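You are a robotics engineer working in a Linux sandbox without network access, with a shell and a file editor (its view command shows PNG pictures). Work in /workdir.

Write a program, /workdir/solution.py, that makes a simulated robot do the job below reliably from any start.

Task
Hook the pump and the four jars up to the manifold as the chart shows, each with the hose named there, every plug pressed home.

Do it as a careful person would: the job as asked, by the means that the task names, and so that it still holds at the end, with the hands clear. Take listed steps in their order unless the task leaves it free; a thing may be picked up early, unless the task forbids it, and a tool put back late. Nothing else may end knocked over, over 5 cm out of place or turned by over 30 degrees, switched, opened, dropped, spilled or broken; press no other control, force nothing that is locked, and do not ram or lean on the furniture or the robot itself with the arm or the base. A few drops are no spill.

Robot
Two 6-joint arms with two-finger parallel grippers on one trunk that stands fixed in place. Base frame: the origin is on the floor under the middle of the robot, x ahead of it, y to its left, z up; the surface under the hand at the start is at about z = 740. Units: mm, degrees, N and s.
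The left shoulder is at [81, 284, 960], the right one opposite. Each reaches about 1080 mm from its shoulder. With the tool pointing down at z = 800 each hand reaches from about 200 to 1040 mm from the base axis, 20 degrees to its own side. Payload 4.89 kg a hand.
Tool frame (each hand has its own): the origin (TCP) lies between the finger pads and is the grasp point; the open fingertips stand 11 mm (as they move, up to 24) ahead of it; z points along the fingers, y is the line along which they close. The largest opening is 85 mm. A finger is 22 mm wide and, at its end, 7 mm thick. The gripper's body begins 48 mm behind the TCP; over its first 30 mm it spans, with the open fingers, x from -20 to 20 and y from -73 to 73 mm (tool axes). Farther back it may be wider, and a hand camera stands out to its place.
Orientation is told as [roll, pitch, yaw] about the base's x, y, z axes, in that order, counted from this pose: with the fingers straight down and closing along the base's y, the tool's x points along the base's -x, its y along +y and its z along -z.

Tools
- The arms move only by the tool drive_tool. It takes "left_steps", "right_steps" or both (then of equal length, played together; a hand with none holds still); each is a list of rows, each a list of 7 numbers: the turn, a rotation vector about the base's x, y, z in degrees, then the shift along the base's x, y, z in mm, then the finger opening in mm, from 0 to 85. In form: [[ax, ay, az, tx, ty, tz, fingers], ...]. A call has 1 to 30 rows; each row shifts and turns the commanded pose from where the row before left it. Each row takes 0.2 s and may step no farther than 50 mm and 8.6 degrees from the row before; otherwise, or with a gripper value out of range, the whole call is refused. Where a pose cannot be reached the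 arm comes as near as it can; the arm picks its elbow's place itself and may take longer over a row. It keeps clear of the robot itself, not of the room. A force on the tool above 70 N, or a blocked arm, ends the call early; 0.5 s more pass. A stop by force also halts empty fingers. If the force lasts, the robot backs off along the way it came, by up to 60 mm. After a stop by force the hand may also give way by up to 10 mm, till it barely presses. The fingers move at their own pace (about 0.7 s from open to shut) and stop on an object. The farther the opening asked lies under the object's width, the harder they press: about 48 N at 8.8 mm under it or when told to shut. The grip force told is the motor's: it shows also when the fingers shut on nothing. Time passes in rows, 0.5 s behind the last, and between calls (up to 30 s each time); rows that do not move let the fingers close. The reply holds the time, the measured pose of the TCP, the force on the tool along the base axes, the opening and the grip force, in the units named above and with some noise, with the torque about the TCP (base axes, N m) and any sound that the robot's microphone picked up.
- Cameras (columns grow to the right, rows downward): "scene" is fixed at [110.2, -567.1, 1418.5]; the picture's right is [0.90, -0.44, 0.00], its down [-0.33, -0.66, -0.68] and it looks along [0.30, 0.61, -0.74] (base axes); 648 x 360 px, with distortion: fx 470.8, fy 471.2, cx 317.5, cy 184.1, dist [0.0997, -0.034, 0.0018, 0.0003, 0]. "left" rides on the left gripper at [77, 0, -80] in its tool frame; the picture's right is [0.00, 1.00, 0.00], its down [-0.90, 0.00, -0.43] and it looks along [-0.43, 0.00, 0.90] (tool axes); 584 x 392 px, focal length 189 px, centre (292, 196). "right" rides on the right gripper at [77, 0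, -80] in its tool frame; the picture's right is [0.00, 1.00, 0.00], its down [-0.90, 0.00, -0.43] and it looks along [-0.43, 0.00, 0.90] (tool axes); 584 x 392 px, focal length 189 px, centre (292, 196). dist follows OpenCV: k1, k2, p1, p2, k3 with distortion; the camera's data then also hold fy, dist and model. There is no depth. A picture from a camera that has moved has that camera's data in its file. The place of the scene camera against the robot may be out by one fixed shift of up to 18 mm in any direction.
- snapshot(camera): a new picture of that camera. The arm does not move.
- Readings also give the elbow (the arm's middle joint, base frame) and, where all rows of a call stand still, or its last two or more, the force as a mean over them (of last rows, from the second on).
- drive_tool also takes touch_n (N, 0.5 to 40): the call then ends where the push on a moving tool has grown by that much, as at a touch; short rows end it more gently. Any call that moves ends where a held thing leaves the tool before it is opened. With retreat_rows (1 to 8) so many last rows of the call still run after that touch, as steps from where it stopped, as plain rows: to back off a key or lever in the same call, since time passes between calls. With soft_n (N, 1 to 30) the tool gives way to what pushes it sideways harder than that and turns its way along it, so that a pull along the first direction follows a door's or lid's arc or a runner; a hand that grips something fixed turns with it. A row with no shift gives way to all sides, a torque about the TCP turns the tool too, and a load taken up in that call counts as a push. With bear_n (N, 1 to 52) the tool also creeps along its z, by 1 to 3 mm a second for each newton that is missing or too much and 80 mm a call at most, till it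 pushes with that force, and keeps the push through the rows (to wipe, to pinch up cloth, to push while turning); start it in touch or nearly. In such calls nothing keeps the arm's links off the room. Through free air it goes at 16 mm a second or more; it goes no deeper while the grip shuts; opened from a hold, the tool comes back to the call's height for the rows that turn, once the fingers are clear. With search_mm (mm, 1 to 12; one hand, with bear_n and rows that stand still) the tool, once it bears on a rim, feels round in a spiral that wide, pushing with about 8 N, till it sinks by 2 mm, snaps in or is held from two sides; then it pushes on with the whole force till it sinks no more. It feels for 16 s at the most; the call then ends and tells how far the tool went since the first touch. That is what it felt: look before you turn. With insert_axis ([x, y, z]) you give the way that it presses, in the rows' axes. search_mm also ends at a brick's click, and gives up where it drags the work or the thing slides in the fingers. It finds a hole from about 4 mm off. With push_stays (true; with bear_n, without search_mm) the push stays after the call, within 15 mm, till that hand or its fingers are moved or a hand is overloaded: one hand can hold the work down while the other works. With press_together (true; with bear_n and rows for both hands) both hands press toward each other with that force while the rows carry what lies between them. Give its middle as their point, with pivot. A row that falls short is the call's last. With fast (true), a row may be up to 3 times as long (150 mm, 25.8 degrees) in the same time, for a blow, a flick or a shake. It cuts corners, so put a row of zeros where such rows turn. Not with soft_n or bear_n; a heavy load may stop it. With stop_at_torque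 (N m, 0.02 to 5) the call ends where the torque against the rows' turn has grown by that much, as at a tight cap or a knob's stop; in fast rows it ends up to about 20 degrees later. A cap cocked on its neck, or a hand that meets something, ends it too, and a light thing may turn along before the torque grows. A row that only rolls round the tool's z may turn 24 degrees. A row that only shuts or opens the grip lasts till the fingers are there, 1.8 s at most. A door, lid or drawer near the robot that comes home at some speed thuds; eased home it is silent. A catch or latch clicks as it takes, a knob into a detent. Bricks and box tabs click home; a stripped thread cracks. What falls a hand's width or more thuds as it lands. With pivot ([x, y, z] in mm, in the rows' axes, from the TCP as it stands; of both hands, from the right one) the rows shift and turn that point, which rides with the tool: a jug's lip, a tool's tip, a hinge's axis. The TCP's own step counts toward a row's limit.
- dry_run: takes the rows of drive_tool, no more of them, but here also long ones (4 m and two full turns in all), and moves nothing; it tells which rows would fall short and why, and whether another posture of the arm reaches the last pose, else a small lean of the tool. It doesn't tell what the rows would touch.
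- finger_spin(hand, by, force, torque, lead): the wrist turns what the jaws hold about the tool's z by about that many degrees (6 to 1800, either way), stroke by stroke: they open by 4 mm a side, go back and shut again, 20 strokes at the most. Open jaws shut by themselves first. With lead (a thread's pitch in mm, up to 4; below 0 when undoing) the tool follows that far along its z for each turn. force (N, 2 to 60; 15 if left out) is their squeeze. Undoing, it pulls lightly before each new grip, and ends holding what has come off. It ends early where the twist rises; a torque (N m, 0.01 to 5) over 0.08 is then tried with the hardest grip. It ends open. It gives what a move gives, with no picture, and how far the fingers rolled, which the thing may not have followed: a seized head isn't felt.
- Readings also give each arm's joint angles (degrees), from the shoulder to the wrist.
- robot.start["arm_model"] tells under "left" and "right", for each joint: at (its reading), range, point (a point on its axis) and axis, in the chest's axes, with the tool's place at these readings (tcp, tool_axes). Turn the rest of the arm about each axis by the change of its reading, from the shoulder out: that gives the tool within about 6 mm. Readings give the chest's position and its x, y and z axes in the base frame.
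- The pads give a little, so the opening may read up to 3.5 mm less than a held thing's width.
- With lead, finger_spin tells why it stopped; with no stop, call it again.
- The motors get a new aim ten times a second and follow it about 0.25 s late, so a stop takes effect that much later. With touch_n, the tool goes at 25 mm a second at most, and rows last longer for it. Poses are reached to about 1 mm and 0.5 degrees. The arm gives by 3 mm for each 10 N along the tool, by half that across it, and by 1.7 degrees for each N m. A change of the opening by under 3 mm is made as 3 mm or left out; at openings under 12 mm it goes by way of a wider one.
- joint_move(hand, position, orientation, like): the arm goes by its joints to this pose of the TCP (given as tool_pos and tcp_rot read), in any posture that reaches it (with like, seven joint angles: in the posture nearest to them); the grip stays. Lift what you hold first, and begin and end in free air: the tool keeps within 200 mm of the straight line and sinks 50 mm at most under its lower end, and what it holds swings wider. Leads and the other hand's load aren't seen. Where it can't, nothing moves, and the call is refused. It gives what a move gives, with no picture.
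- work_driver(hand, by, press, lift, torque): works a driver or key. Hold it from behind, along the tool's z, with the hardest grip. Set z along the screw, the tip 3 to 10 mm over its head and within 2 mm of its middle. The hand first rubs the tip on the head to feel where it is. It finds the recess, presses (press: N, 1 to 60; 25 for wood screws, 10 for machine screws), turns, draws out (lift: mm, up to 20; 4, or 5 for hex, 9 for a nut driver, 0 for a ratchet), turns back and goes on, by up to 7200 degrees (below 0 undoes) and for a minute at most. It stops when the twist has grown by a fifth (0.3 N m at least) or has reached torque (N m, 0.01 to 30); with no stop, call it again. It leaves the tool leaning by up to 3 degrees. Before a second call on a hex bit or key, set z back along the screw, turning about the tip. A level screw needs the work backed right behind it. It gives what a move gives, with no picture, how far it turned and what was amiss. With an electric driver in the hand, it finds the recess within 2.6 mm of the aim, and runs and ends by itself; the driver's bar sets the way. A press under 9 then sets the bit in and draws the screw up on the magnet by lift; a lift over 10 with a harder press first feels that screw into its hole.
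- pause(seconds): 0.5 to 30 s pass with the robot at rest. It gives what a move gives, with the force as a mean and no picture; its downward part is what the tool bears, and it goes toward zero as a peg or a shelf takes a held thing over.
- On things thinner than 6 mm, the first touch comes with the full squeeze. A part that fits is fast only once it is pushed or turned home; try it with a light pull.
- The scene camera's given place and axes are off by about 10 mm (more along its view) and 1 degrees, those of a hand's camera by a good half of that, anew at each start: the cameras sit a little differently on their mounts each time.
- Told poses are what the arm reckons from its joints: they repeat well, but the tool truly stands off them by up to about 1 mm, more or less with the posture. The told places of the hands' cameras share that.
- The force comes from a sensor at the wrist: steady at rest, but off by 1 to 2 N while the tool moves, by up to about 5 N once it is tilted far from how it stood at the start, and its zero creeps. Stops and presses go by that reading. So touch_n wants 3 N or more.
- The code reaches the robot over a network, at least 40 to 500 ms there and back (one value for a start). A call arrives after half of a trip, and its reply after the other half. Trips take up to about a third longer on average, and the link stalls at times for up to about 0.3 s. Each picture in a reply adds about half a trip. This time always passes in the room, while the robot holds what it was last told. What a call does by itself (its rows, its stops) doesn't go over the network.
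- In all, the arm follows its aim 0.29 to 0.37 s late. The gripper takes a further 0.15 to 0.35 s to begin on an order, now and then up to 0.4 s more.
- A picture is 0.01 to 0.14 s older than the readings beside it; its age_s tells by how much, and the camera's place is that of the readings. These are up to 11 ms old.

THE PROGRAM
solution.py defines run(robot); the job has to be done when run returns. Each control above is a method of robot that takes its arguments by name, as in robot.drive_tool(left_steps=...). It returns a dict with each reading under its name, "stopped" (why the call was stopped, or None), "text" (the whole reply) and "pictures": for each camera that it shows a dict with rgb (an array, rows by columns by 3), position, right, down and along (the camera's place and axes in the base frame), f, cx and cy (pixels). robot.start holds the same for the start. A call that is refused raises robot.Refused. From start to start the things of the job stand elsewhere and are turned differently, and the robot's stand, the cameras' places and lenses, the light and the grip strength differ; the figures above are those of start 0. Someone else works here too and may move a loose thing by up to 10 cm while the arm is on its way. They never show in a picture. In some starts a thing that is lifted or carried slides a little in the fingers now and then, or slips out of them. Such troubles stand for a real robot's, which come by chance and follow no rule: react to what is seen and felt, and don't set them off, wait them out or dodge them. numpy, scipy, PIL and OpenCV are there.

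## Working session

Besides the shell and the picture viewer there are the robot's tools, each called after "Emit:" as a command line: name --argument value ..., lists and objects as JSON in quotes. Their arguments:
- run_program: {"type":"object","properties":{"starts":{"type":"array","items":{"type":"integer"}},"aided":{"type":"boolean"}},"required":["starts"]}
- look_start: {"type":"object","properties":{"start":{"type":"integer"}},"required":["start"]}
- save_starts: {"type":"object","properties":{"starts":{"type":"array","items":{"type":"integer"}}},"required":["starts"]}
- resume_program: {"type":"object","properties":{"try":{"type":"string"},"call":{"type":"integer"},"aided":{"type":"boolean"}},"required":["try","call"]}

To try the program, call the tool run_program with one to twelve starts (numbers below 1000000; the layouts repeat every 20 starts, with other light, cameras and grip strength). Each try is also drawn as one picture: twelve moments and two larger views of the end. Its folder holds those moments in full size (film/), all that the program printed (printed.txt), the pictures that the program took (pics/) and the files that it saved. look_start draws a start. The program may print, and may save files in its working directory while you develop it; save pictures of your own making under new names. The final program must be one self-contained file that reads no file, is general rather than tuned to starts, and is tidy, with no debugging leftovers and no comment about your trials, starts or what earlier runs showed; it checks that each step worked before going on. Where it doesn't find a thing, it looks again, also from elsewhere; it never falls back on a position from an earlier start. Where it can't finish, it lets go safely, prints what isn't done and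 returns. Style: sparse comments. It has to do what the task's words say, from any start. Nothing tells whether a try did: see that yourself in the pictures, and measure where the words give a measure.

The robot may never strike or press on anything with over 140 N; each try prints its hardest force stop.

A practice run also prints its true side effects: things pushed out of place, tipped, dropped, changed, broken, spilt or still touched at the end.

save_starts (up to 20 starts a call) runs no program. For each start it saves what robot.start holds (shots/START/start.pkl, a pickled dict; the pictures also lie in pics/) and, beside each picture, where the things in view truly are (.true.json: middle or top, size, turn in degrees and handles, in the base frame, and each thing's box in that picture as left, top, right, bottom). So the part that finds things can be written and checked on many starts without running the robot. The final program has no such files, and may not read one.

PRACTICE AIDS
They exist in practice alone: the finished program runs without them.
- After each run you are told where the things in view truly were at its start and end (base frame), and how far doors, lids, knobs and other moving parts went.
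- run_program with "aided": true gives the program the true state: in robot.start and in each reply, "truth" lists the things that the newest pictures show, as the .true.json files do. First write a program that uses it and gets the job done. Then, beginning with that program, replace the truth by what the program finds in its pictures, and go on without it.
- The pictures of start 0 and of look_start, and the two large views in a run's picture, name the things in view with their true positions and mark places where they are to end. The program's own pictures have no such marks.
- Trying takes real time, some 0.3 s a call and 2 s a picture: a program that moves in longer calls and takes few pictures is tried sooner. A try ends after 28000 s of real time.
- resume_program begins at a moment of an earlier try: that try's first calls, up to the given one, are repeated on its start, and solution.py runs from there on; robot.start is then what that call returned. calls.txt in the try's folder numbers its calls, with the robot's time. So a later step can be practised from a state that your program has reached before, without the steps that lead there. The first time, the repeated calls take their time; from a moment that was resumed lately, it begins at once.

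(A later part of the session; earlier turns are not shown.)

```bash
cd /workdir/dev; cat p1_geo.py p2_hand.py p3_station.py
```

```text
"""Connects the pump and the four jars to the manifold with the five hoses."""
import itertools

import cv2
import numpy as np
from scipy import ndimage
from scipy.optimize import least_squares
from scipy.spatial import cKDTree
from scipy.spatial.transform import Rotation

HANDS = ("left", "right")
UP = np.array([0.0, 0.0, 1.0])
TOOL_DOWN = np.diag([-1.0, 1.0, -1.0])
CAMERA_IN_TOOL = np.array([77.0, 0.0, -80.0])
CAMERA_AXES = np.array([[0.0, 1.0, 0.0], [-0.9, 0.0, -0.43], [-0.43, 0.0, 0.9]])
TABLE_Z = 740.0

# The station's frame: origin on the table under its middle, x toward the jars, y to the left.
PORTS = {
    "PUMP port": (-64.0, 45.0, 44.0), "BEANS port": (-64.0, -7.0, 44.0), "PEAS port": (-64.0, -59.0, 44.0),
    "CORN port": (-64.0, -111.0, 44.0), "APPLE port": (-64.0, -163.0, 44.0), "pump": (-53.2, 140.0, 72.0),
    "corn jar": (61.1, 144.0, 156.0), "beans jar": (61.1, 48.0, 156.0),
    "apple jar": (61.1, -48.0, 156.0), "peas jar": (61.1, -144.0, 156.0),
}
JARS = [name for name in PORTS if name.endswith("jar")]
MANIFOLD = [name for name in PORTS if name.endswith("port")]
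STATION_BOXES = [((-120, -200, 0), (120, 200, 14)), ((-100, -190, 0), (-48, 72, 44)),
                 ((-102, 98, 0), (-18, 182, 72))]


def unit(v):
    v = np.asarray(v, float)
    return v / np.linalg.norm(v, axis=-1, keepdims=True)


def wrap(deg):
    return (deg + 180.0) % 360.0 - 180.0


def azimuth(v):
    return np.degrees(np.arctan2(v[..., 1], v[..., 0]))


def turn_z(deg):
    return Rotation.from_euler("z", deg, degrees=True).as_matrix()


def tool_axes(yaw, pitch):
    """Pitch above zero swings the fingers toward the camera's side."""
    angles = np.stack(np.broadcast_arrays(pitch, yaw), -1)
    return Rotation.from_euler("yz", angles, degrees=True).as_matrix() @ TOOL_DOWN


def pose_of(pos, yaw, pitch):
    return np.array([*pos, yaw, pitch], float)


def densify(way, step=20.0, turn=5.0):
    out = [np.asarray(way[0], float)]
    for a, b in zip(way[:-1], way[1:]):
        d = b - a
        n = int(np.ceil(max(np.linalg.norm(d[:3]) / step, np.linalg.norm(d[3:]) / turn, 1e-6)))
        out += [a + d * (i + 1) / n for i in range(n)]
    return np.array(out)


def box_distance(points, low, high):
    low, high = np.asarray(low, float), np.asarray(high, float)
    q = np.abs(points - (low + high) / 2) - (high - low) / 2
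    return np.linalg.norm(np.maximum(q, 0), axis=-1) + np.minimum(q.max(-1), 0)


def post_distance(points, centre, radius, top):
    side = np.linalg.norm(points[..., :2] - np.asarray(centre)[:2], axis=-1) - radius
    over = points[..., 2] - top
    return np.hypot(np.maximum(side, 0), np.maximum(over, 0)) + np.minimum(np.maximum(side, over), 0)


def segment_distance(points, a, b):
    d = b - a
    t = np.clip(((points - a) * d).sum(-1) / (d * d).sum(-1), 0, 1)
    return np.linalg.norm(points - a - t[..., None] * d, axis=-1)


class Station:
    def __init__(self, origin, yaw):
        self.origin, self.yaw = np.array(origin, float), float(yaw)
        self.shift = {name: np.zeros(3) for name in PORTS}

    def world(self, local):
        return self.origin + np.asarray(local, float) @ turn_z(self.yaw).T

    def local(self, points):
        return (np.asarray(points, float) - self.origin) @ turn_z(self.yaw)

    def port(self, name):
        return self.world(PORTS[name] + self.shift[name])

    def distance(self, points):
        """Distance to the table, the station, the jars and the room kept for the chart."""
        p = self.local(points)
        d = [p[..., 2]] + [box_distance(p, low, high) for low, high in STATION_BOXES]
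        for name in JARS:
            d += [post_distance(p, PORTS[name], 43, 144), post_distance(p, PORTS[name], 15, 156)]
        slope = (120 - p[..., 0]) * 0.876 + p[..., 2] * 0.482
        d.append(np.maximum.reduce([slope, np.abs(p[..., 1] + 40) - 300, p[..., 2] - 285]))
        return np.minimum.reduce(d)


def gripper_spheres(opening):
    """Rows of x, y, z, radius in the tool's frame; the fingers come first."""
    half = opening / 2
    rows = []
    for s in (-1, 1):
        rows += [(x, s * (half + 3.5), z, 4) for x in (-7.5, 0, 7.5) for z in (20, 12, 4, -4)]
    for s in (-1, 1):
        rows += [(x, s * (half + 9), -16, 10) for x in (-4, 4)]
        rows += [(x, s * (half + 14), -34, 14) for x in (-6, 6)]
        rows += [(0, s * (0.3 * half + 42), -56, 18), (0, s * 42, -76, 22)]
    rows += [(0, 0, -68, 26), (0, 0, -95, 40), (0, 0, -125, 42), (48, 0, -98, 16), (79, 0, -90, 25)]
    return np.array(rows, float)


FINGER_SPHERES = 24


class Arm:
    """Closed-form link places of one arm in its elbow-up posture."""

    def __init__(self, model, chest):
        p = np.array(model["point"]) + chest
        across = unit(model["axis"][1])
        self.base = p[0]
        self.upper_offset, self.fore_offset, self.wrist_offset = ((p[i] - p[0]) @ across for i in (1, 4, 5))
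        flat = lambda v: np.linalg.norm(v - (v @ across) * across)
        self.upper, self.fore = flat(p[3] - p[1]), flat(p[4] - p[3])
        tcp = np.array(model["tcp"]) + chest
        along = np.array(model["tool_axes"]) @ UP
        self.wrist_back = abs((tcp - p[5]) @ along)
        self.wrist_link = np.linalg.norm(tcp - p[5] - ((tcp - p[5]) @ along) * along)

    def spheres(self, poses, opening):
        """Centres and radii along the hand and arm, and the margin (mm) to the arm's own limits."""
        axes = tool_axes(poses[:, 3], poses[:, 4])
        z = axes[:, :, 2]
        wrist = poses[:, :3] - self.wrist_back * z
        rel = wrist - self.base
        reach = np.hypot(rel[:, 0], rel[:, 1])
        pan = np.arctan2(rel[:, 1], rel[:, 0]) - np.arcsin(np.clip(self.wrist_offset / reach, -1, 1))
        ahead = np.stack([np.cos(pan), np.sin(pan), 0 * pan], -1)
        across = np.cross(UP, ahead)
        link = unit(np.cross(z, across))
        knee = wrist - self.wrist_link * link
        fore_end = knee + (self.fore_offset - self.wrist_offset) * across
        x, h = ((knee - self.base) * ahead).sum(-1), knee[:, 2] - self.base[2]
        span = np.hypot(x, h)
        lift = np.arctan2(h, x) + np.arccos(np.clip(
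            (self.upper ** 2 + span ** 2 - self.fore ** 2) / (2 * self.upper * span), -1, 1))
        elbow = self.base + self.upper * (np.cos(lift)[:, None] * ahead + np.sin(lift)[:, None] * UP)
        fore_start = elbow + self.fore_offset * across
        side = np.sign(self.wrist_offset) * across
        parts = [(wrist + 70 * z, 44), (wrist + 35 * z, 44), (wrist, 46), (wrist - 25 * z, 44),
                 (wrist - 50 * link, 44), (knee, 46), (knee - 20 * link, 44), (knee - 60 * side, 44),
                 (fore_end, 46), (fore_end - 25 * side, 44)]
        parts += [(fore_end + t * (fore_start - fore_end), 42) for t in (0.15, 0.3, 0.45)]
        grip = gripper_spheres(opening)
        centres = np.concatenate([poses[:, None, :3] + np.einsum("nij,kj->nki", axes, grip[:, :3]),
                                  np.stack([c for c, _ in parts], 1)], 1)
        radii = np.concatenate([grip[:, 3], [r for _, r in parts]])

        shoulder = (self.base + self.upper_offset * across)[:, None]
        base = np.broadcast_to(self.base, shoulder.shape)
        near, size = centres[:, FINGER_SPHERES:-3], radii[FINGER_SPHERES:-3]
        own = np.minimum.reduce([
            segment_distance(near, shoulder, (elbow + self.upper_offset * across)[:, None]) - 52,
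            segment_distance(near, base, shoulder + 20 * side[:, None]) - 62,
            segment_distance(near, base + 20 * UP, base - 160 * UP) - 62]) - size
        roll = np.degrees(np.arctan2(-(axes[:, :, 1] * link).sum(-1),
                                     (axes[:, :, 1] * np.cross(link, z)).sum(-1)))
        margin = np.minimum.reduce([own.min(1) - 30, self.upper + self.fore - 4 - span, span - 125,
                                    reach - abs(self.wrist_offset) - 25, 2 * (168 - np.abs(roll))])
        return centres, radii, margin


class Trouble(Exception):
    pass


class View:
    """A hand camera's picture; `fix` is the camera's error on its mount (shift in mm, turn in degrees)."""

    def __init__(self, picture, pose, opening, fix):
        self.rgb = np.asarray(picture["rgb"])
        self.pose, self.opening = pose, opening
        self.f = float(picture["f"])
        self.centre = np.array([picture["cx"], picture["cy"]], float) - 0.5
        self.told_axes = np.array([picture["right"], picture["down"], picture["along"]], float)
        self.told_eye = np.array(picture["position"], float)
        self.correct(fix)

    def correct(self, fix):
        self.eye = self.told_eye + fix[:3] @ self.told_axes
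        self.axes = Rotation.from_rotvec(fix[3:], degrees=True).as_matrix() @ self.told_axes

    def depth(self, points):
        return (points - self.eye) @ self.axes[2]

    def project(self, points):
        q = (points - self.eye) @ self.axes.T
        return self.centre + self.f * q[..., :2] / np.maximum(q[..., 2:], 1e-3)

    def rays(self, pixels):
        q = (np.asarray(pixels, float) - self.centre) / self.f
        return unit(np.concatenate([q, np.ones_like(q[..., :1])], -1) @ self.axes)

    def on_level(self, pixel, z):
        ray = self.rays(pixel)
        return self.eye + ray * (z - self.eye[2]) / ray[2]

    def sample(self, image, points, outside=0.0):
        uv = self.project(points).astype(np.float32)
        flat = uv.reshape(-1, 2)
        flat = np.pad(flat, ((0, -len(flat) % 1024), (0, 0))).reshape(-1, 1024, 2)
        got = cv2.remap(image, flat, None, cv2.INTER_LINEAR, borderValue=[outside] * 3)
        return got.reshape(-1, *image.shape[2:])[:uv.size // 2].reshape(uv.shape[:-1] + image.shape[2:])

    def free(self):
        """1 where the gripper doesn't hide the room."""
        mask = np.ones(self.rgb.shape[:2], np.uint8)
        axes = tool_axes(*self.pose[3:])
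        half = self.opening / 2
        tip = 25.0 - 12.0 * (self.opening / 85) ** 2
        parts = [[(x, y, z) for x in (-38, 38) for y in (-45, 45) for z in (-48, -80) if x < 0 or z < -50]
                 + [(22, -45, -46), (22, 45, -46)]]
        for s in (-1, 1):
            parts.append([(x, s * (half + y), z) for x in (-12, 12) for y in (-0.5, 9) for z in (tip, tip - 40)])
            parts.append([(x, s * (half + y), tip - 36) for x in (-15, 15) for y in (-3, 22)]
                         + [(x, s * y, -68) for x in (-21, 21) for y in (4, 68 + 0.2 * half)])
        for corners in parts:
            uv = self.project(self.pose[:3] + np.array(corners, float) @ axes.T)
            cv2.fillConvexPoly(mask, cv2.convexHull(np.round(uv).astype(np.int32)), 0)
        return mask.astype(np.float32)


class Hand:
    def __init__(self, robot, name):
        self.robot, self.name = robot, name
        self.side = 1 if name == "left" else -1
        self.arm = Arm(robot.start["arm_model"][name], np.array(robot.start["chest position"], float))
        self.reply = robot.start
        self.opening = min(85.0, self.read("opening"))
        self.fix = np.zeros(6)
        self.snaps = 0

    def read(self, what):
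        return self.reply[f"{self.name}_{what}"]

    def force(self):
        return np.array(self.read("ft_force"), float)

    def axes(self):
        return Rotation.from_euler("xyz", self.read("tcp_rot"), degrees=True).as_matrix() @ TOOL_DOWN

    def unwind(self, pose):
        """The same pose with its yaw in the range of the last joint."""
        middle = azimuth(pose[:3] - self.arm.base) - 15 * np.sign(self.arm.wrist_offset)
        return pose_of(pose[:3], middle + wrap(pose[3] - middle), pose[4])

    def pose(self):
        _, pitch, yaw = self.read("tcp_rot")
        return self.unwind(pose_of(self.read("tool_pos"), yaw, pitch))

    def drive(self, rows, **options):
        rows = [[float(v) for v in row] for row in rows]
        self.reply = self.robot.drive_tool(**{f"{self.name}_steps": rows}, **options)
        self.snaps += "snap" in str(self.reply.get("heard"))
        return self.reply["stopped"]

    def rows_along(self, way, step, turn):
        poses = densify([self.pose()] + list(way), step, turn)
        axes = tool_axes(poses[:, 3], poses[:, 4])
        axes[0] = self.axes()
        turns = Rotation.from_matrix(axes[1:] @ axes[:-1].transpose(0, 2, 1)).as_rotvec(degrees=True)
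        return [[*t, *s, self.opening] for t, s in zip(turns, np.diff(poses[:, :3], axis=0))]

    def follow(self, way, step=40.0, turn=7.0, **options):
        """Drives through the poses; tells why it was stopped, if it was."""
        rows = self.rows_along(way, step, turn)
        for i in range(0, len(rows), 30):
            stopped = self.drive(rows[i:i + 30], **options)
            if stopped:
                return stopped
        return None

    def can_follow(self, way):
        for step, turn in ((60, 12), (120, 24), (250, 45)):
            rows = self.rows_along(way, step, turn)
            if len(rows) <= 30:
                break
        try:
            reply = self.robot.dry_run(**{f"{self.name}_steps": [[float(v) for v in row] for row in rows]})
        except self.robot.Refused:
            return False
        return not any("fall short" in key for key in reply)

    def set_fingers(self, opening):
        self.opening = opening
        self.drive([[0, 0, 0, 0, 0, 0, opening]])

    def look(self):
        picture = self.robot.snapshot(camera=self.name)["pictures"][self.name]
        return View(picture, self.pose(), self.read("opening"), self.fix)

    def camera_pose(self, eye, yaw, pitch):
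        return self.unwind(pose_of(eye - tool_axes(yaw, pitch) @ CAMERA_IN_TOOL, yaw, pitch))


def level_grid(centre, half_x, half_y, cell):
    x, y = np.meshgrid(np.arange(-half_x, half_x + cell / 2, cell), np.arange(-half_y, half_y + cell / 2, cell),
                       indexing="ij")
    return np.asarray(centre, float) + np.stack([x, y, 0 * x], -1)


def hole_response(view, grid, cell):
    """How much darker than all sides round it a hole-sized spot is, over a level grid."""
    grey = view.sample(view.rgb.astype(np.float32).max(-1), grid)
    seen = view.sample(view.free(), grid) > 0.99
    spot = cv2.GaussianBlur(grey, (0, 0), 1.2 / cell)
    sides = [ndimage.shift(spot, 7.5 / cell * np.array([np.cos(a), np.sin(a)]), order=0, mode="nearest")
             for a in np.arange(8) * np.pi / 4]
    around = np.min(sides, 0)
    seen = ndimage.minimum_filter(seen, int(14 / cell) | 1, mode="nearest")
    return np.maximum(around - spot, 0) / (around + 25) * seen, grey


def find_hole(view, point, within):
    """The pixel of the hole that lies within so many mm of the point, or None."""
    cell = 0.5
    grid = level_grid(point, within + 9, within + 9, cell)
    response, grey = hole_response(view, grid, cell)
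    response *= np.linalg.norm(grid - point, axis=-1) <= within
    best = np.unravel_index(response.argmax(), response.shape)
    if response[best] < 0.15:
        return None
    middle = grid[best]
    for _ in range(3):
        away = np.linalg.norm(grid - middle, axis=-1)
        ground = np.median(grey[(away > 5.5) & (away < 8)])
        dark = (ground - grey) / max(ground - grey[away < 3].min(), 1)
        weight = np.clip(dark - 0.3, 0, 0.4) * (away < 5.5)
        if weight.sum() == 0:
            return None
        middle = (grid * weight[..., None]).sum((0, 1)) / weight.sum()
    return view.project(middle)


def spot_station(view):
    """A rough place of the station from one picture, and how well it fits (0 to 1)."""
    cell = 2.0
    middle = np.array([520.0, view.eye[1], TABLE_Z])
    maps = {}
    for group in (JARS, MANIFOLD):
        grid = level_grid(middle + PORTS[group[0]][2] * UP, 380, 520, cell)
        response = np.minimum(hole_response(view, grid, cell)[0] / 0.15, 1)
        rgb = cv2.blur(view.sample(view.rgb.astype(np.float32), grid), (9, 9))
        pale = np.clip((rgb.min(-1) / (rgb.max(-1) + 20) - 0.5) / 0.15, 0, 1)
        both = pale * (0.4 + 0.6 * cv2.GaussianBlur(ndimage.maximum_filter(response, 5), (0, 0), 1))
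        maps.update({name: both * (1.0 if group is JARS else 0.5) for name in group})
    r, g, b = np.moveaxis(view.sample(view.rgb.astype(np.float32), grid + (72 - 44) * UP) + 5, -1, 0)
    maps["pump"] = cv2.blur(((r > 1.6 * g) & (b > 0.85 * g)).astype(np.float32), (25, 25))
    best = (0.0, None)
    for yaw in np.arange(-45, 45.1, 1.5):
        total = 0
        for name, image in maps.items():
            dx, dy, _ = turn_z(yaw) @ PORTS[name] / cell
            total = total + cv2.warpAffine(image, np.array([[1, 0, -dy], [0, 1, -dx]]), image.shape[::-1])
        at = np.unravel_index(total.argmax(), total.shape)
        if total[at] / 7.5 > best[0]:
            best = (total[at] / 7.5, Station([*grid[at][:2], TABLE_Z], yaw))
    return best[::-1]


def sight_holes(view, station, names, slack):
    """Pixels of the named holes; with slack, the pattern may lie that many mm off as a whole."""
    shift = np.zeros(3)
    if slack:
        total = 0
        for name in names:
            grid = level_grid(station.port(name), slack + 9, slack + 9, 1.0)
            response = np.minimum(hole_response(view, grid, 1.0)[0], 0.35)
            total = total + cv2.GaussianBlur(ndimage.maximum_filter(response, 9), (0, 0), 2)
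        total = total[9:-9, 9:-9]
        shift[:2] = np.array(np.unravel_index(total.argmax(), total.shape)) - slack
    found = {name: find_hole(view, station.port(name) + shift, 8 if slack else 3) for name in names}
    return {name: pixel for name, pixel in found.items() if pixel is not None}


def survey(views, rough, names, fix=None):
    """Fits the station's place, and the camera's error unless given, to the holes in the views."""
    def build(x):
        station = Station(x[6:9], x[9])
        station.shift.update({name: np.append(x[10 + 2 * i:12 + 2 * i], 0) for i, name in enumerate(JARS)})
        for view in views:
            view.correct(x[:6])
        return station

    def misses(x):
        station = build(x)
        off = [(view.project(station.port(name)) - pixel) / 0.3 for view, name, pixel in sightings]
        return np.concatenate(off + [(x - prior) / spread])

    prior = np.concatenate([np.zeros(6) if fix is None else fix, rough.origin, [rough.yaw], np.zeros(8)])
    spread = np.array([12.0] * 3 + [1.5] * 3 + [60, 60, 3, 15] + [0.01] * 8)
    if fix is not None:
        spread[:6] *= 1e-3
    x = prior.copy()
    for slack in (36, 16, 8, 0):
        station = build(x)
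        sightings = [(view, name, pixel) for view in views
                     for name, pixel in sight_holes(view, station, names, slack).items()]
        if not slack:
            spread[10:] = 1.0
        for loss, scale in (("soft_l1", 3.0), ("cauchy", 2.0)):
            x = least_squares(misses, x, loss=loss, f_scale=scale, x_scale=spread).x
    off = np.linalg.norm(misses(x)[:2 * len(sightings)].reshape(-1, 2), axis=1) * 0.3
    return build(x), x[:6], [s for s, e in zip(sightings, off) if e < 0.8]
```

```bash
cd /workdir/dev; cat p4_plug.py p5_plan.py
```

```text
BODY_HALF, BODY_RADIUS, TIP_AHEAD, BARB_RADIUS = 14.0, 8.9, 26.0, 3.0
RESTING_HEIGHTS = (8.0, 16.0, 22.0, 52.0, 80.0)

# Probes on a plug's outline: place along and across the axis, bulge toward the eye, outward direction.
BODY_PROBES = np.array(
    [(a, s * BODY_RADIUS, 0, 0, s) for s in (-1, 1) for a in np.linspace(-11, 11, 8)]
    + [(e * BODY_HALF, s * y, e * np.sqrt(BODY_RADIUS ** 2 - y * y), e, 0)
       for e in (-1, 1) for s in (-1, 1) for y in (4.8, 5.8, 6.8)]
    + [(-a, s * 3.4, 0, 0, s) for s in (-1, 1) for a in (19, 22, 25)])
BARB_PROBES = np.array([(a, s * BARB_RADIUS, 0, 0, s) for s in (-1, 1) for a in (18, 20, 22, 23.5)]
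                       + [(TIP_AHEAD, y, 0, 1, 0) for y in (-1, 0, 1)])


class Plug:
    """The middle of a plug's body and the direction of its barb."""

    def __init__(self, centre, axis, quality=1.0):
        self.centre, self.axis, self.quality = np.array(centre, float), unit(axis), quality

    def at(self, ahead):
        return self.centre + np.multiply.outer(ahead, self.axis)

    def into(self, pose):
        axes = tool_axes(*pose[3:])
        return Plug((self.centre - pose[:3]) @ axes, self.axis @ axes, self.quality)

    def out_of(self, pose):
        axes = tool_axes(*pose[3:])
        return Plug(pose[:3] + axes @ self.centre, axes @ self.axis, self.quality)

    def dip(self, yaw=None):
        """How far the barb points down, as a hand with this yaw meets it; by default from the hose's side."""
        yaw = azimuth(-self.axis) if yaw is None else yaw
        return np.degrees(np.arctan2(-self.axis[2], -self.axis @ turn_z(yaw)[:, 0]))


def ramp(x, zero, one):
    return np.clip((x - zero) / (one - zero), 0, 1)


def colour_mask(view, colour):
    """0 to 1 for each pixel; reds and yellows are judged against the hue of the wood."""
    hsv = cv2.cvtColor(cv2.GaussianBlur(view.rgb.astype(np.float32) / 255, (0, 0), 0.5), cv2.COLOR_RGB2HSV)
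    hue, sat, val = (hsv[..., 0] + 60) % 360 - 60, hsv[..., 1], hsv[..., 2]
    woody = (sat > 0.3) & (val > 0.2) & (hue > 15) & (hue < 35)
    wood = np.median(hue[woody]) if woody.sum() > 3000 else 26.0
    lit = ramp(val, 0.05, 0.09)
    if colour == "red":
        return ramp(hue, wood - 9, wood - 16) * ramp(hue, -9, -3) * ramp(sat, 0.25, 0.45) * lit
    if colour == "yellow":
        return ramp(hue, wood + 6, wood + 11) * ramp(hue, 75, 62) * ramp(sat, 0.4, 0.6) * lit
    if colour == "brass":
        return ramp(hue, wood + 3, wood + 9) * ramp(hue, 75, 62) * ramp(sat, 0.3, 0.6) * lit
    if colour == "green":
        return ramp(hue, 70, 100) * ramp(hue, 175, 155) * ramp(sat, 0.12, 0.32) * lit
    if colour == "blue":
        return ramp(hue, 180, 200) * ramp(hue, 260, 240) * ramp(sat, 0.1, 0.35) * lit
    around = cv2.blur(cv2.morphologyEx(val, cv2.MORPH_CLOSE, np.ones((51, 51), np.uint8)), (15, 15))
    grey = ramp(sat * val / (val + 0.06), 0.36, 0.24)
    mask = ramp(val / (around + 0.02), 0.6, 0.4) * grey
    return cv2.morphologyEx(mask, cv2.MORPH_CLOSE, cv2.getStructuringElement(cv2.MORPH_ELLIPSE, (7, 7)))


class Sight:
    """One colour in one view. Black is told from soft shadows by the sharpness of its edges."""

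    def __init__(self, view, colour):
        self.view, self.black = view, colour == "black"
        self.free = view.free()
        self.mask = colour_mask(view, colour).astype(np.float32)
        self.brass = cv2.morphologyEx(colour_mask(view, "brass").astype(np.float32), cv2.MORPH_CLOSE,
                                      np.ones((3, 3), np.uint8))
        self.dark = -np.log(cv2.GaussianBlur(view.rgb.astype(np.float32), (0, 0), 0.6).mean(-1) + 8)
        self.sums = cv2.integral(self.mask * self.free).astype(np.float32)

    def box_mean(self, uv, half):
        high = np.array(self.mask.shape[::-1])
        (x0, y0), (x1, y1) = (np.clip(np.round(uv + 0.5 + s * half[:, None]), 0, high).astype(int).T
                              for s in (-1, 1))
        s = self.sums
        return (s[y1, x1] - s[y0, x1] - s[y1, x0] + s[y0, x0]) / np.maximum((x1 - x0) * (y1 - y0), 1)

    def lump(self, points):
        """How much a plug-sized lump of the colour shows at each point; NaN where it isn't in view."""
        uv = self.view.project(points)
        scale = self.view.f / np.maximum(self.view.depth(points), 40)
        score = self.box_mean(uv, 7 * scale) - np.maximum(self.box_mean(uv, 26 * scale) - 0.3, 0)
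        return np.where(self.view.sample(self.free, points) > 0.5, score, np.nan)

    def contrast(self, centres, axes, span):
        """For each guess, how well the outlines of body and barb show (0 to 1), and the share in view."""
        ray = unit(centres - self.view.eye)
        side = unit(np.cross(axes, ray) + 1e-9)
        bulge = np.cross(axes, side) * np.sign((axes * ray).sum(-1, keepdims=True))
        frame = np.stack([axes, side, bulge], 1)
        scores = []
        for probes, image in ((BODY_PROBES, self.mask), (BARB_PROBES, self.brass)):
            points, out = centres[:, None] + probes[:, :3] @ frame, probes[:, 3:] @ frame[:, :2]
            pairs = np.stack([points - span * out, points + span * out])
            inside, outside = self.view.sample(image, pairs)
            edge = inside - outside
            if self.black and image is self.mask:
                dark = self.view.sample(self.dark, pairs)
                edge = inside * np.tanh((dark[0] - dark[1]) / 0.6)
            seen = self.view.sample(self.free, points)
            scores.append((edge * seen).mean(1))
            scores.append(seen.mean(1))
        return np.array(scores)


def outline_score(sights, centres, axes, span):
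    body, _, barb, _ = np.mean([sight.contrast(centres, axes, span) for sight in sights], 0)
    return body + 0.45 * barb


def free_moves(plug):
    across = np.linalg.svd(plug.axis[None])[2][1:]
    return np.block([[np.eye(3), np.zeros((3, 3))], [np.zeros((2, 3)), across / 18]])


def level_moves(plug):
    return np.array([[1, 0, 0, 0, 0, 0], [0, 1, 0, 0, 0, 0], [0, 0, 0, *np.cross(UP, plug.axis) / 18]])


def rate_plug(sights, plug):
    """The mean clearness of the outline in the views that have most of the plug in sight."""
    body, body_seen, barb, _ = np.array([s.contrast(plug.centre[None], plug.axis[None], 1.8)[:, 0]
                                         for s in sights]).T
    good = body_seen > 0.6
    if good.sum() < min(2, len(sights)):
        return 0.0
    return float(np.mean(0.75 * body[good] / body_seen[good] + 0.25 * barb[good]))


def fit_plug(sights, plug, moves, spread=4.0, hold=0.0002):
    """Searches round a guess; `moves` holds the allowed changes as rows of shift (mm) and axis."""
    random = np.random.default_rng(0)
    mean, shape = np.zeros(len(moves)), np.eye(len(moves)) * spread ** 2
    for span in (3.0, 3.0, 2.5, 2.0, 1.6, 1.3, 1.1, 1.0, 1.0):
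        x = random.multivariate_normal(mean, shape, 400)
        change = x @ moves
        score = outline_score(sights, plug.centre + change[:, :3], unit(plug.axis + change[:, 3:]), span)
        best = x[np.argsort(hold * np.square(x).sum(1) - score)[:40]]
        shape = (best - mean).T @ (best - mean) / len(best) + 0.03 * np.eye(len(moves))
        mean = best.mean(0)
    change = mean @ moves
    found = Plug(plug.centre + change[:3], plug.axis + change[3:])
    found.quality = rate_plug(sights, found)
    return found


def likely_plug(sights, centre):
    axes = np.array([tool_axes(yaw, dip)[:, 0] for dip in range(-40, 81, 20) for yaw in range(0, 360, 12)]
                    + [UP, -UP])
    centres = np.concatenate([centre + axes * a + UP * z for a in (-5, 0, 5) for z in (-5, 0, 5)])
    axes = np.tile(axes, (9, 1))
    best = np.argmax(outline_score(sights, centres, axes, 3.0) - 0.04 * np.abs(axes[:, 2]))
    return Plug(centres[best], axes[best])


def settle(sights, plug, station):
    """Lays a plug flat on the surface that it is near, where that fits the pictures as well."""
    heights = station.origin[2] + np.array(RESTING_HEIGHTS)
    z = heights[np.argmin(np.abs(heights - plug.centre[2]))]
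    if abs(z - plug.centre[2]) > 4 or abs(plug.dip()) > 14:
        return plug
    flat = Plug([*plug.centre[:2], z], plug.axis * [1, 1, 0])
    flat = fit_plug(sights, flat, level_moves(flat), 1.5)
    return flat if flat.quality > plug.quality - 0.04 else plug


def find_plugs(sights, station, low, high, most=6):
    """Plugs of the sights' colour within a box of the base frame, the clearest first."""
    points = np.stack(np.meshgrid(*(np.arange(a, b, 4.0) for a, b in zip(low, high)), indexing="ij"), -1)
    points = points.reshape(-1, 3)
    lumps = np.array([sight.lump(points) for sight in sights])
    second = np.sort(np.nan_to_num(lumps, nan=-1), axis=0)[-2]
    keep = second > 0.4
    points, score = points[keep], 2 * np.nanmean(lumps[:, keep], axis=0) + second[keep]
    gap = station.distance(points)
    points, score = points[gap > 3], (score - gap / 400)[gap > 3]
    plugs = []
    while len(points) and most:
        most -= 1
        centre = points[score.argmax()]
        near = (np.linalg.norm(points - centre, axis=1) < 14) & (score > score.max() - 0.3)
        centre = points[near].mean(0)
        plug = likely_plug(sights, centre)
        plug = fit_plug(sights, plug, free_moves(plug))
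        turned = Plug(plug.centre, -plug.axis)
        plug = max(plug, fit_plug(sights, turned, free_moves(turned), 2.5), key=lambda p: p.quality)
        if plug.quality > 0.3 and all(np.linalg.norm(plug.centre - p.centre) > 13 for p in plugs):
            plugs.append(settle(sights, plug, station))
        far = np.linalg.norm((points - centre) * [1, 1, 0.6], axis=1) > 18
        points, score = points[far], score[far]
    return sorted(plugs, key=lambda p: -p.quality)


GAPE = 29.0
WITHDRAWAL = 85.0


def held_plug(tilt):
    """Where a plug lies in the tool's frame when the fingers lean by `tilt` and just clear its support."""
    a = np.radians(tilt)
    along, above = np.array([np.cos(a), 0, np.sin(a)]), np.array([np.sin(a), 0, -np.cos(a)])
    return Plug(np.array([-11, 0, 23.7]) + along * (22 * np.cos(a) - 9.5) + above * 6.5, along)


def tilt_of(held):
    return np.degrees(np.arctan2(held.axis[2], held.axis[0]))


def raised(pose, by):
    return pose + [0, 0, by, 0, 0]


def backed(pose, by):
    return pose_of(pose[:3] + turn_z(pose[3]) @ [-by, 0, 0.3 * by], *pose[3:])


def poised(grasp, tilt, by):
    """The pose from which the fingers come down on a plug, square to its axis."""
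    return pose_of(grasp[:3] - by * tool_axes(grasp[3], grasp[4] - tilt)[:, 2], *grasp[3:])


def seated_plug(station, port):
    return Plug(station.port(port) + BODY_HALF * UP, -UP)


class Hose:
    """What is known of one hose: the ports that it is seated in and where a loose plug of it was last."""

    def __init__(self, colour, length, hand, ports):
        self.colour, self.length, self.hand, self.ports = colour, length, hand, ports
        self.seated, self.loose, self.carried = [], None, False

    def open_ports(self):
        return [port for port in self.ports if port not in self.seated]

    def other_end(self, station):
        return station.port(self.seated[0]) if self.seated else self.loose.centre

    def arch(self, station):
        """Points along the curve in which the hose is likely to stand."""
        ends = [seated_plug(station, port) for port in self.seated]
        if len(ends) == 1 and not self.carried:
            ends.append(self.loose)
        if len(ends) < 2:
            return np.zeros((0, 3))
        t = np.linspace(0, 1, 30)[:, None]
        for handle in range(20, 320, 20):
            a, b = (end.at(-np.array([BODY_HALF, BODY_HALF + handle])) for end in ends)
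            curve = (1 - t) ** 3 * a[0] + 3 * t * (1 - t) * ((1 - t) * a[1] + t * b[1]) + t ** 3 * b[0]
            if np.linalg.norm(np.diff(curve, axis=0), axis=1).sum() > self.length:
                break
        return curve


class Planner:
    """Chooses one hand's poses and ways round the station and the hoses as they stand now."""

    def __init__(self, hand, station, hoses):
        self.hand, self.station = hand, station
        self.tops = [station.port(port) + 45 * UP for hose in hoses for port in hose.seated]
        self.arches = cKDTree(np.concatenate([hose.arch(station) for hose in hoses] + [[1e4 * UP]]))

    def room(self, poses, opening=GAPE):
        """For each pose, the room of the fingers, of the rest of the arm, to its limits and to the hoses."""
        centres, radii, margin = self.hand.arm.spheres(np.array(poses), opening)
        gap = np.minimum.reduce([self.station.distance(centres)]
                                + [post_distance(centres, top, 9.5, top[2]) for top in self.tops]) - radii
        hoses = self.arches.query(centres, distance_upper_bound=150)[0] - radii
        return gap[:, :FINGER_SPHERES].min(1), gap[:, FINGER_SPHERES:].min(1), margin, hoses.min(1)

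    def cramp(self, poses):
        """A cost for working at these poses; infinite where there is no room."""
        fingers, arm, margin, _ = (v.min() for v in self.room(poses))
        if fingers < -2 or arm < 3 or margin < 0:
            return np.inf
        return max(20 - arm, 0) * 2 + max(40 - margin, 0) * 0.7

    def holding(self, held, plug, yaw):
        pitch = tilt_of(held) - plug.dip(yaw)
        return self.hand.unwind(pose_of(plug.centre - tool_axes(yaw, pitch) @ held.centre, yaw, pitch))

    def seats(self, held, hose, port):
        """Costs and poses for seating a held plug, the best first.

        The jars are loose and light, so the hand must not end up inside the hose's arch: the hose is
        to lead sideways or away from it, and a jar that closes an arch is met along the row of jars.
        """
        lead = azimuth(hose.other_end(self.station) - self.station.port(port))
        liked = -100 * self.hand.side if port in JARS and hose.seated else 0
        options = []
        for turn in range(-120, 121, 10):
            seat = self.holding(held, seated_plug(self.station, port), self.station.yaw + turn)
            cost = self.cramp([seat, raised(seat, 30), raised(seat, 70), backed(seat, 40), backed(seat, WITHDRAWAL)])
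            options.append((cost + 0.4 * max(abs(wrap(lead - seat[3])) - 95, 0) + 0.2 * abs(turn - liked), seat))
        return sorted((o for o in options if o[0] < np.inf), key=lambda o: o[0])

    def grasps(self, plug, hose, port):
        """Costs, tilts and yaws for taking a plug, the best first; those that can't seat it come last."""
        options = []
        for tilt in range(0, 66, 5):
            seats = self.seats(held_plug(tilt), hose, port) if tilt >= 25 else []
            for turn in range(-180, 180, 10):
                yaw = azimuth(-plug.axis) + turn
                skew = abs(plug.axis @ turn_z(yaw)[:, 1])
                if skew < 0.2 and abs(tilt - plug.dip(yaw)) < 70:
                    grasp = self.holding(held_plug(tilt), plug, yaw)
                    cost = self.cramp([grasp, raised(grasp, 30), raised(grasp, 60), poised(grasp, tilt, 45)])
                    cost += 0.6 * abs(tilt - 52) + 150 * skew + 0.05 * abs(grasp[3])
                    options.append((cost + (seats[0][0] if seats else 500), tilt, yaw))
        return sorted(o for o in options if o[0] < np.inf)

    def vantages(self, target):
        """Three poses, well apart and clear of the hoses, from which the camera sees the target."""
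        x, y, height, turn, pitch = np.array(list(itertools.product(
            range(-150, 101, 50), range(-150, 151, 50), (200, 250, 310, 380, 450), (0, -40, 40, -80, 80),
            (10, -10)))).T
        eyes = np.stack([target[0] + x, target[1] + y, TABLE_Z + height], -1)
        axes = tool_axes(self.station.yaw + turn, pitch)
        poses = np.column_stack([eyes - axes @ CAMERA_IN_TOOL, self.station.yaw + turn, pitch])
        aside, down, along = CAMERA_AXES @ np.einsum("nij,ni->jn", axes, target - eyes)
        aimed = (np.abs(aside) < 0.4 * along) & (down < 0.1 * along) & (down > -0.45 * along)
        eyes, poses, turn = eyes[aimed], poses[aimed], turn[aimed]
        fingers, arm, margin, hoses = self.room(poses, 85)
        cost = np.linalg.norm(eyes - target, axis=1) + 0.6 * np.abs(turn) + 4 * np.maximum(60 - hoses, 0)
        cost[(np.minimum(fingers, arm) < 25) | (margin < 25)] = np.inf
        chosen = [cost.argmin()]
        away = eyes[:, :2] - eyes[chosen[0], :2]
        chosen.append(np.where(np.linalg.norm(away, axis=1) > 99, cost, np.inf).argmin())
        across = unit(away[chosen[1]] + 1e-6)[::-1] * [1, -1]
        chosen.append(np.where(np.abs(away @ across) > 69, cost, np.inf).argmin())
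        return [self.hand.unwind(poses[i]) for i in chosen if cost[i] < np.inf]

    def tether(self, poses, hose):
        """A cost for pulling a carried hose taut, winding it round the hand or taking it off the table."""
        lead = hose.other_end(self.station) - poses[:, :3]
        span = np.linalg.norm(lead, axis=1)
        taut = max(span.max() - max(hose.length - 90, span[0], span[-1]), 0)
        wound = np.abs(np.unwrap(wrap(azimuth(lead) - poses[:, 3]), period=360)).max()
        ahead = self.station.local(poses[:, :3])[:, 0]
        return 8 * taut + 4 * max(wound - 150, 0) * bool(hose.seated) + 3 * max(min(-130, ahead[0]) - ahead.min(), 0)

    def ways(self, goal, hose=None):
        """Ways from the hand's pose to the goal that keep clear, the best first."""
        start = self.hand.pose()
        ways = [[goal]]
        heights = [z for z in TABLE_Z + np.arange(90, 490, 55) if z > min(start[2], goal[2])]
        for top in [max(start[2], goal[2])] + heights:
            first, last = raised(start, max(top - start[2], 0)), raised(goal, max(top - goal[2], 0))
            ways += [[first, goal], [last, goal], [first, last, goal]]
            for ahead, share, turned in itertools.product((0, -60, 90), (0.0, 0.5, 1.0), (0.0, 0.5, 1.0)):
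                middle = first + (last - first) * [share, share, share, turned, turned] + [ahead, 0, 0, 0, 0]
                ways.append([first, middle, last, goal])

        def length(way):
            steps = np.diff([start] + way, axis=0)
            return np.linalg.norm(steps * [1, 1, 1, 1.5, 1.5], axis=1).sum()

        ends = self.room([start, goal], self.hand.opening)
        wanted = [min(want, v.min() - 2) for want, v in zip((38 if hose else 18, 18, 5), ends)]
        rated = []
        for way in sorted(ways, key=length):
            if sum(cost < length(way) for cost, _ in rated) > 5:
                break
            poses = densify([start] + way)
            fingers, arm, margin, hoses = self.room(poses, self.hand.opening)
            if all(v.min() >= want for v, want in zip((fingers, arm, margin), wanted)):
                cost = 2 * np.maximum(40 - hoses, 0).sum() + np.maximum(30 - np.minimum(arm, margin), 0).sum()
                rated.append((length(way) + cost + (self.tether(poses, hose) if hose else 0), way))
        return [way for _, way in sorted(rated, key=lambda r: r[0])]
```

```bash
cd /workdir/dev; cat p6_job.py dbg.py rep.py
```

```text
# The chart: each hose's colour, length, nearer hand and the two ports that it joins, in working order.
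CHART = [
    ("black", 330, "left", ("pump", "PUMP port")),
    ("yellow", 470, "left", ("corn jar", "CORN port")),
    ("red", 470, "right", ("BEANS port", "beans jar")),
    ("blue", 470, "right", ("APPLE port", "apple jar")),
    ("green", 470, "right", ("PEAS port", "peas jar")),
]
PARKS = {"left": pose_of([400, 700, 1120], 0, 0), "right": pose_of([420, -420, 1120], 0, 0)}
FINGER_EDGE = np.array([9.3, 0.0, 22.0])
GIVE = np.array([0.1, 0.1, 0.36])
TAPS = [(0, 0), (3, 0), (-3, 0), (6, 0), (-6, 0), (0, 3), (0, -3), (9, 0), (-9, 0)]


class Worker:
    """One hand at work, with the station as this hand's camera has measured it."""

    def __init__(self, hand, hoses):
        self.hand, self.hoses = hand, hoses
        self.station, self.held, self.source = None, None, None

    def plan(self):
        return Planner(self.hand, self.station, self.hoses)

    def travel(self, goal, hose=None):
        for way in self.plan().ways(goal, hose)[:8]:
            if self.hand.can_follow(way):
                note("travel", way=way)
                stopped = self.hand.follow(way, *((18.0, 5.0) if hose else (35.0, 7.0)))
                if stopped:
                    raise Trouble(f"the {self.hand.name} hand was {stopped}")
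                return
        raise Trouble(f"the {self.hand.name} hand has no way to {np.round(goal[:3])}")

    def look_from(self, poses):
        views = []
        for pose in poses:
            try:
                self.travel(pose)
            except Trouble:
                continue
            if self.hand.opening < 85:
                self.hand.set_fingers(85.0)
            views.append(self.hand.look())
        return views

    def calibrate(self, rough):
        self.station, side = rough, self.hand.side
        poses = [self.hand.camera_pose(rough.world(eye), rough.yaw + yaw, pitch) for eye, yaw, pitch in (
            ((-60, side * 110, 320), -side * 60, -10), ((0, side * 60, 330), -side * 90, 15),
            ((-70, 0, 340), 0, -5), ((-170, 0, 300), 0, -28), ((-60, -side * 110, 320), side * 60, -10))]
        views = self.look_from(pose for pose in poses if self.plan().cramp([pose]) < np.inf)
        self.station, self.hand.fix, sightings = survey(views, rough, list(PORTS))
        note("calibrated", n=len(sightings), views=len(views), origin=self.station.origin, yaw=self.station.yaw, fix=self.hand.fix)

    def find(self, hose):
        """The hose's loose plugs, the one to take first, and the sights that show them."""
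        side = self.hand.side
        places = [self.station.world([x, side * y, 16])
                  for x, y in ((-120, 340), (-70, 170), (40, 330), (-120, 490), (-70, -40))]
        if hose.loose is not None:
            places.insert(0, np.append(hose.loose.centre[:2], TABLE_Z + 16))
        seats = [seated_plug(self.station, port).centre for port in hose.seated]
        for place in places:
            sights = [Sight(view, hose.colour) for view in self.look_from(self.plan().vantages(place))]
            if len(sights) < 2:
                continue
            plugs = find_plugs(sights, self.station, place - [170, 170, 12], place + [170, 170, 110])
            note("found", colour=hose.colour, plugs=[(self.station.local(p.centre), azimuth(-p.axis), p.dip(), p.quality) for p in plugs[:3]])
            plugs = [p for p in plugs if p.quality > 0.45 and all(np.linalg.norm(p.centre - s) > 15 for s in seats)]
            if plugs:
                plugs = plugs[:2 - len(seats)]
                return sorted(plugs, key=lambda p: abs(self.station.local(p.centre)[1])), sights
        raise Trouble(f"no loose {hose.colour} plug is to be seen")

    def pick(self, hose, port, attempt):
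        hand = self.hand
        plugs, sights = self.find(hose)
        plug, hose.loose = plugs[0], plugs[-1]
        plan = self.plan()
        grasps = plan.grasps(plug, hose, port)
        if not grasps:
            raise Trouble(f"there is no room to take the {hose.colour} plug")
        _, tilt, yaw = grasps[min(attempt, len(grasps) - 1)]
        note("grasp", best=grasps[0], tilt=tilt)
        hand.set_fingers(GAPE if attempt % 2 == 0 else 24.0)
        self.travel(poised(plan.holding(held_plug(tilt), plug, yaw), tilt, 45))

        close = Sight(hand.look(), hose.colour)
        flat = abs(plug.dip()) < 0.1
        again = fit_plug([close], plug, level_moves(plug) if flat else free_moves(plug), 3.0, 0.0002 if flat else 0.002)
        note("pregrasp", d=again.centre - plug.centre, turn=wrap(azimuth(again.axis) - azimuth(plug.axis)), dip=again.dip(), q=again.quality)
        if again.quality < 0.4 or np.linalg.norm(again.centre - plug.centre) > 7:
            raise Trouble(f"the {hose.colour} plug has moved")
        if flat:
            plug, yaw = again, yaw + wrap(azimuth(again.axis) - azimuth(plug.axis))
        else:
            plug = fit_plug([close, close] + sights, plug, free_moves(plug), 2.0)

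        grasp = plan.holding(held_plug(tilt), plug, yaw)
        hand.follow([poised(grasp, tilt, 24), grasp], step=8, touch_n=5)
        note("down", miss=hand.pose() - grasp)
        if np.linalg.norm(hand.pose()[:3] - grasp[:3]) > 3.5:
            raise Trouble(f"the fingers met something beside the {hose.colour} plug")
        self.held, self.source = Plug(plug.into(hand.pose()).centre * [1, 0, 1], held_plug(tilt).axis), grasp
        hand.set_fingers(0.0)
        hose.carried = True
        self.check_grip(hose, "closed")
        hand.follow([raised(grasp, 45)], step=12)

    def holds(self):
        return self.held is not None and 13.5 < self.hand.read("opening") < 21.5

    def check_grip(self, hose, tag):
        if not self.holds():
            raise Trouble(f"the {hose.colour} plug isn't in the fingers")
        pose = self.hand.pose()
        sight = Sight(self.hand.look(), hose.colour)
        plug = self.held.out_of(pose)
        seen = fit_plug([sight], plug, np.array([[*plug.axis, 0, 0, 0]]), 4.0)
        note(tag, colour=hose.colour, opening=self.hand.read("opening"), slid=(seen.centre - plug.centre) @ plug.axis, q=seen.quality, held=(self.held.centre, self.held.axis))

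    def push(self, rest, limit, lowest):
        """Pushes straight down in steps of force, till a snap, the limit or the lowest height."""
        hand, snaps = self.hand, self.hand.snaps
        for _ in range(12):
            force = hand.force() - rest
            if force[2] > limit or hand.pose()[2] < lowest or (hand.snaps > snaps and force[2] > 20):
                break
            more = np.clip(limit + 6 - force[2], 7, 12)
            if hand.drive([[0, 0, 0, *GIVE * (force * [1, 1, 0] - more * UP), hand.opening]]):
                break
            note("press", off=hand.pose()[:3] - [0, 0, lowest], f=hand.force() - rest, heard=hand.reply.get("heard"))

    def ease(self, rest):
        self.hand.drive([[0, 0, 0, *GIVE * (self.hand.force() - rest - 2 * UP), self.hand.opening]])

    def enter(self, seat, rest):
        """Feels for the port: on its rim the barb stays put under a light push, in its mouth it sinks."""
        hand = self.hand
        for ahead, aside in TAPS:
            aim = pose_of(seat[:3] + turn_z(seat[3]) @ [ahead, aside, 0], *seat[3:])
            here = hand.pose()
            level = max(here[2], seat[2] + 12) + (5 if ahead or aside else 0)
            hand.follow([raised(here, level - here[2]), raised(aim, level - aim[2])], step=12)
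            hand.follow([raised(aim, -8)], step=2, touch_n=5)
            touched, snaps = hand.pose()[2], hand.snaps
            note("touch", tap=(ahead, aside), off=hand.pose() - seat, f=hand.force() - rest)
            self.push(rest, 13, touched - 12)
            if not self.holds():
                break
            if hand.snaps > snaps or touched - hand.pose()[2] > 1.9:
                return touched
            self.ease(rest)
        return None

    def press_shoulder(self, port):
        """Presses a standing plug home with the fingertips on either side of its hose."""
        hand = self.hand
        yaw, pitch = hand.pose()[3:]
        top = self.station.port(port) + 2 * BODY_HALF * UP
        home = pose_of(top - tool_axes(yaw, pitch) @ FINGER_EDGE, yaw, pitch)
        hand.follow([raised(home, 15)], step=12)
        hand.set_fingers(10.0)
        rest = hand.force()
        hand.follow([home], step=2, touch_n=6)
        note("shoulder", off=hand.pose() - home)
        self.push(rest, 54, home[2] - 5)
        self.ease(rest)
        hand.follow([raised(home, 8)])
        hand.set_fingers(GAPE)

    def seat(self, hose, port):
        hand = self.hand
        seats = self.plan().seats(self.held, hose, port)
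        if not seats:
            raise Trouble(f"the {hose.colour} plug must be taken another way")
        seat = seats[0][1]
        note("seat", port=port, turn=seat[3] - self.station.yaw, pitch=seat[4], cost=seats[0][0])
        self.travel(raised(seat, 62), hose)
        self.check_grip(hose, "over")
        if hand.follow([raised(seat, 24)], step=8, touch_n=7):
            raise Trouble(f"something is in the way over the {port}")
        rest, snaps = hand.force(), hand.snaps
        touched = self.enter(seat, rest)
        if touched is None:
            raise Trouble(f"the {hose.colour} plug doesn't find the {port}")
        if hand.snaps == snaps:
            self.push(rest, 29, touched - 12)
        self.ease(rest)
        hand.set_fingers(GAPE)
        self.held, hose.carried = None, False
        if hand.snaps == snaps:
            self.press_shoulder(port)
        stopped = hand.follow([backed(hand.pose(), WITHDRAWAL)], step=10, touch_n=4)
        hand.look()
        note("seated", port=port, stopped=stopped, snapped=hand.snaps > snaps)
        if hand.snaps == snaps:
            hose.loose = seated_plug(self.station, port)
            raise Trouble(f"the {hose.colour} plug didn't snap into the {port}")
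        hose.seated.append(port)
        hose.loose = Plug(hose.loose.centre, unit(hose.loose.centre - self.station.port(port)) * [1, 1, 0] - 0.4 * UP)

    def let_go(self, hose):
        """Lays a held plug back where it was taken, and lifts the open hand."""
        hand = self.hand
        if self.holds():
            try:
                hand.follow([raised(hand.pose(), 35)], step=8, touch_n=8)
                self.travel(raised(self.source, 45), hose)
            except Trouble:
                pass
            hand.follow([raised(hand.pose(), self.source[2] - hand.pose()[2])], step=8, touch_n=5)
        if self.held is not None and hose.seated:
            hose.loose = self.held.out_of(hand.pose())
        self.held, hose.carried = None, False
        hand.set_fingers(GAPE)
        hand.follow([raised(hand.pose(), 45)], step=10, touch_n=5)

    def hook_up(self, hose):
        failures = 0
        while hose.open_ports() and failures < 4:
            port = hose.open_ports()[0]
            try:
                self.pick(hose, port, failures)
                self.seat(hose, port)
            except Trouble as trouble:
                note("TROUBLE", text=str(trouble))
                failures += 1
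                self.let_go(hose)


def run(robot):
    hoses = [Hose(*line) for line in CHART]
    left, right = (Worker(Hand(robot, name), hoses) for name in HANDS)
    left.hand.follow([PARKS["left"]])
    right.hand.follow([right.hand.camera_pose(np.array([330, 180, 1200.0]), 0, -12)])
    rough, score = spot_station(right.hand.look())
    right.calibrate(rough)
    right.travel(PARKS["right"])
    left.calibrate(right.station)
    for worker in (left, right):
        for hose in hoses:
            if hose.hand == worker.hand.name:
                worker.hook_up(hose)
        if worker is right:
            right.look_from([right.hand.camera_pose(right.station.world(e), right.station.yaw + y, p) for e, y, p in (((-130, -150, 450), 30, -5), ((-170, 0, 450), 0, -10))])
        worker.travel(PARKS[worker.hand.name])
    print([(h.colour, h.open_ports()) for h in hoses if h.open_ports()], sum("TROUBLE" in t for t in _TXT))


import pickle as _pk, traceback as _tb
_run = run
_LOG, _TXT, _ST = [], [], {"calls": 0, "t": 0}


def _fmt(v):
    if isinstance(v, (np.ndarray, float, np.floating)):
        return str(np.round(np.asarray(v, float), 2 if np.abs(v).max() < 1.01 else 1).tolist()) if np.size(v) else "[]"
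    if isinstance(v, (list, tuple)):
        return "(" + ", ".join(_fmt(x) for x in v) + ")"
    return str(v)


def note(tag, **k):
    _LOG.append(dict(tag=tag, call=_ST["calls"], **k))
    _TXT.append(f"c{_ST['calls']} t{_ST['t']:.0f} p{_ST.get('pics', 0)} {tag} " + " ".join(f"{a}={_fmt(b)}" for a, b in k.items()))


class _Spy:
    def __init__(self, robot):
        self.robot, self.start, self.Refused = robot, robot.start, robot.Refused

    def __getattr__(self, name):
        def call(**k):
            r = getattr(self.robot, name)(**k)
            _ST["calls"] += 1
            _ST["t"] = r.get("time", _ST["t"])
            if r.get("heard") and "snap" not in str(r.get("heard")):
                note("heard", what=r.get("heard"))
            if name == "dry_run" and any("fall short" in key for key in r):
                note("dry", text=r["text"][:200].replace("\n", " "))
            if name == "snapshot":
                _ST["truth"] = r.get("truth")
            return r
        return call


_look = Hand.look


def _spy_look(self):
    v = _look(self)
    _ST["pics"] = _ST.get("pics", 0) + 1
    _LOG.append(dict(tag="pic", n=_ST["pics"], call=_ST["calls"], hand=self.name, pose=v.pose, op=v.opening, fix=self.fix.copy(), truth=_ST.get("truth"),
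                     pic=dict(rgb=v.rgb, f=v.f, cx=v.centre[0] + .5, cy=v.centre[1] + .5, position=v.told_eye,
                              right=v.told_axes[0], down=v.told_axes[1], along=v.told_axes[2])))
    return v


Hand.look = _spy_look


def run(robot):
    try:
        _run(_Spy(robot))
    except Exception as e:
        note("CRASH", text=_tb.format_exc())
        print("CRASH", repr(e)[:200])
    _pk.dump(_LOG, open("log.pkl", "wb"))
    open("notes.txt", "w").write("\n".join(_TXT) + "\n")
import pickle,numpy as np,sys,re
d=sys.argv[1]; skip=set(sys.argv[2].split(',')) if len(sys.argv)>2 else set()
out=[]
for line in open(d+'/notes.txt').read().split('\n'):
    w=line.split(' ')
    if len(w)>3 and w[3] in skip|{'travel'}: continue
    if len(w)>3 and w[3]=='press':
        z=re.search(r'off=\[.*?, .*?, (.*?)\]',line).group(1); f=re.search(r' f=\[.*?, .*?, (.*?)\]',line).group(1)
        out[-1]+=f" ({z},{float(f):.0f}{'*' if 'snap' in line else ''})"; continue
    out.append(re.sub(r'held=.*','',line)[:230].replace(', ',','))
print('\n'.join(out))
```

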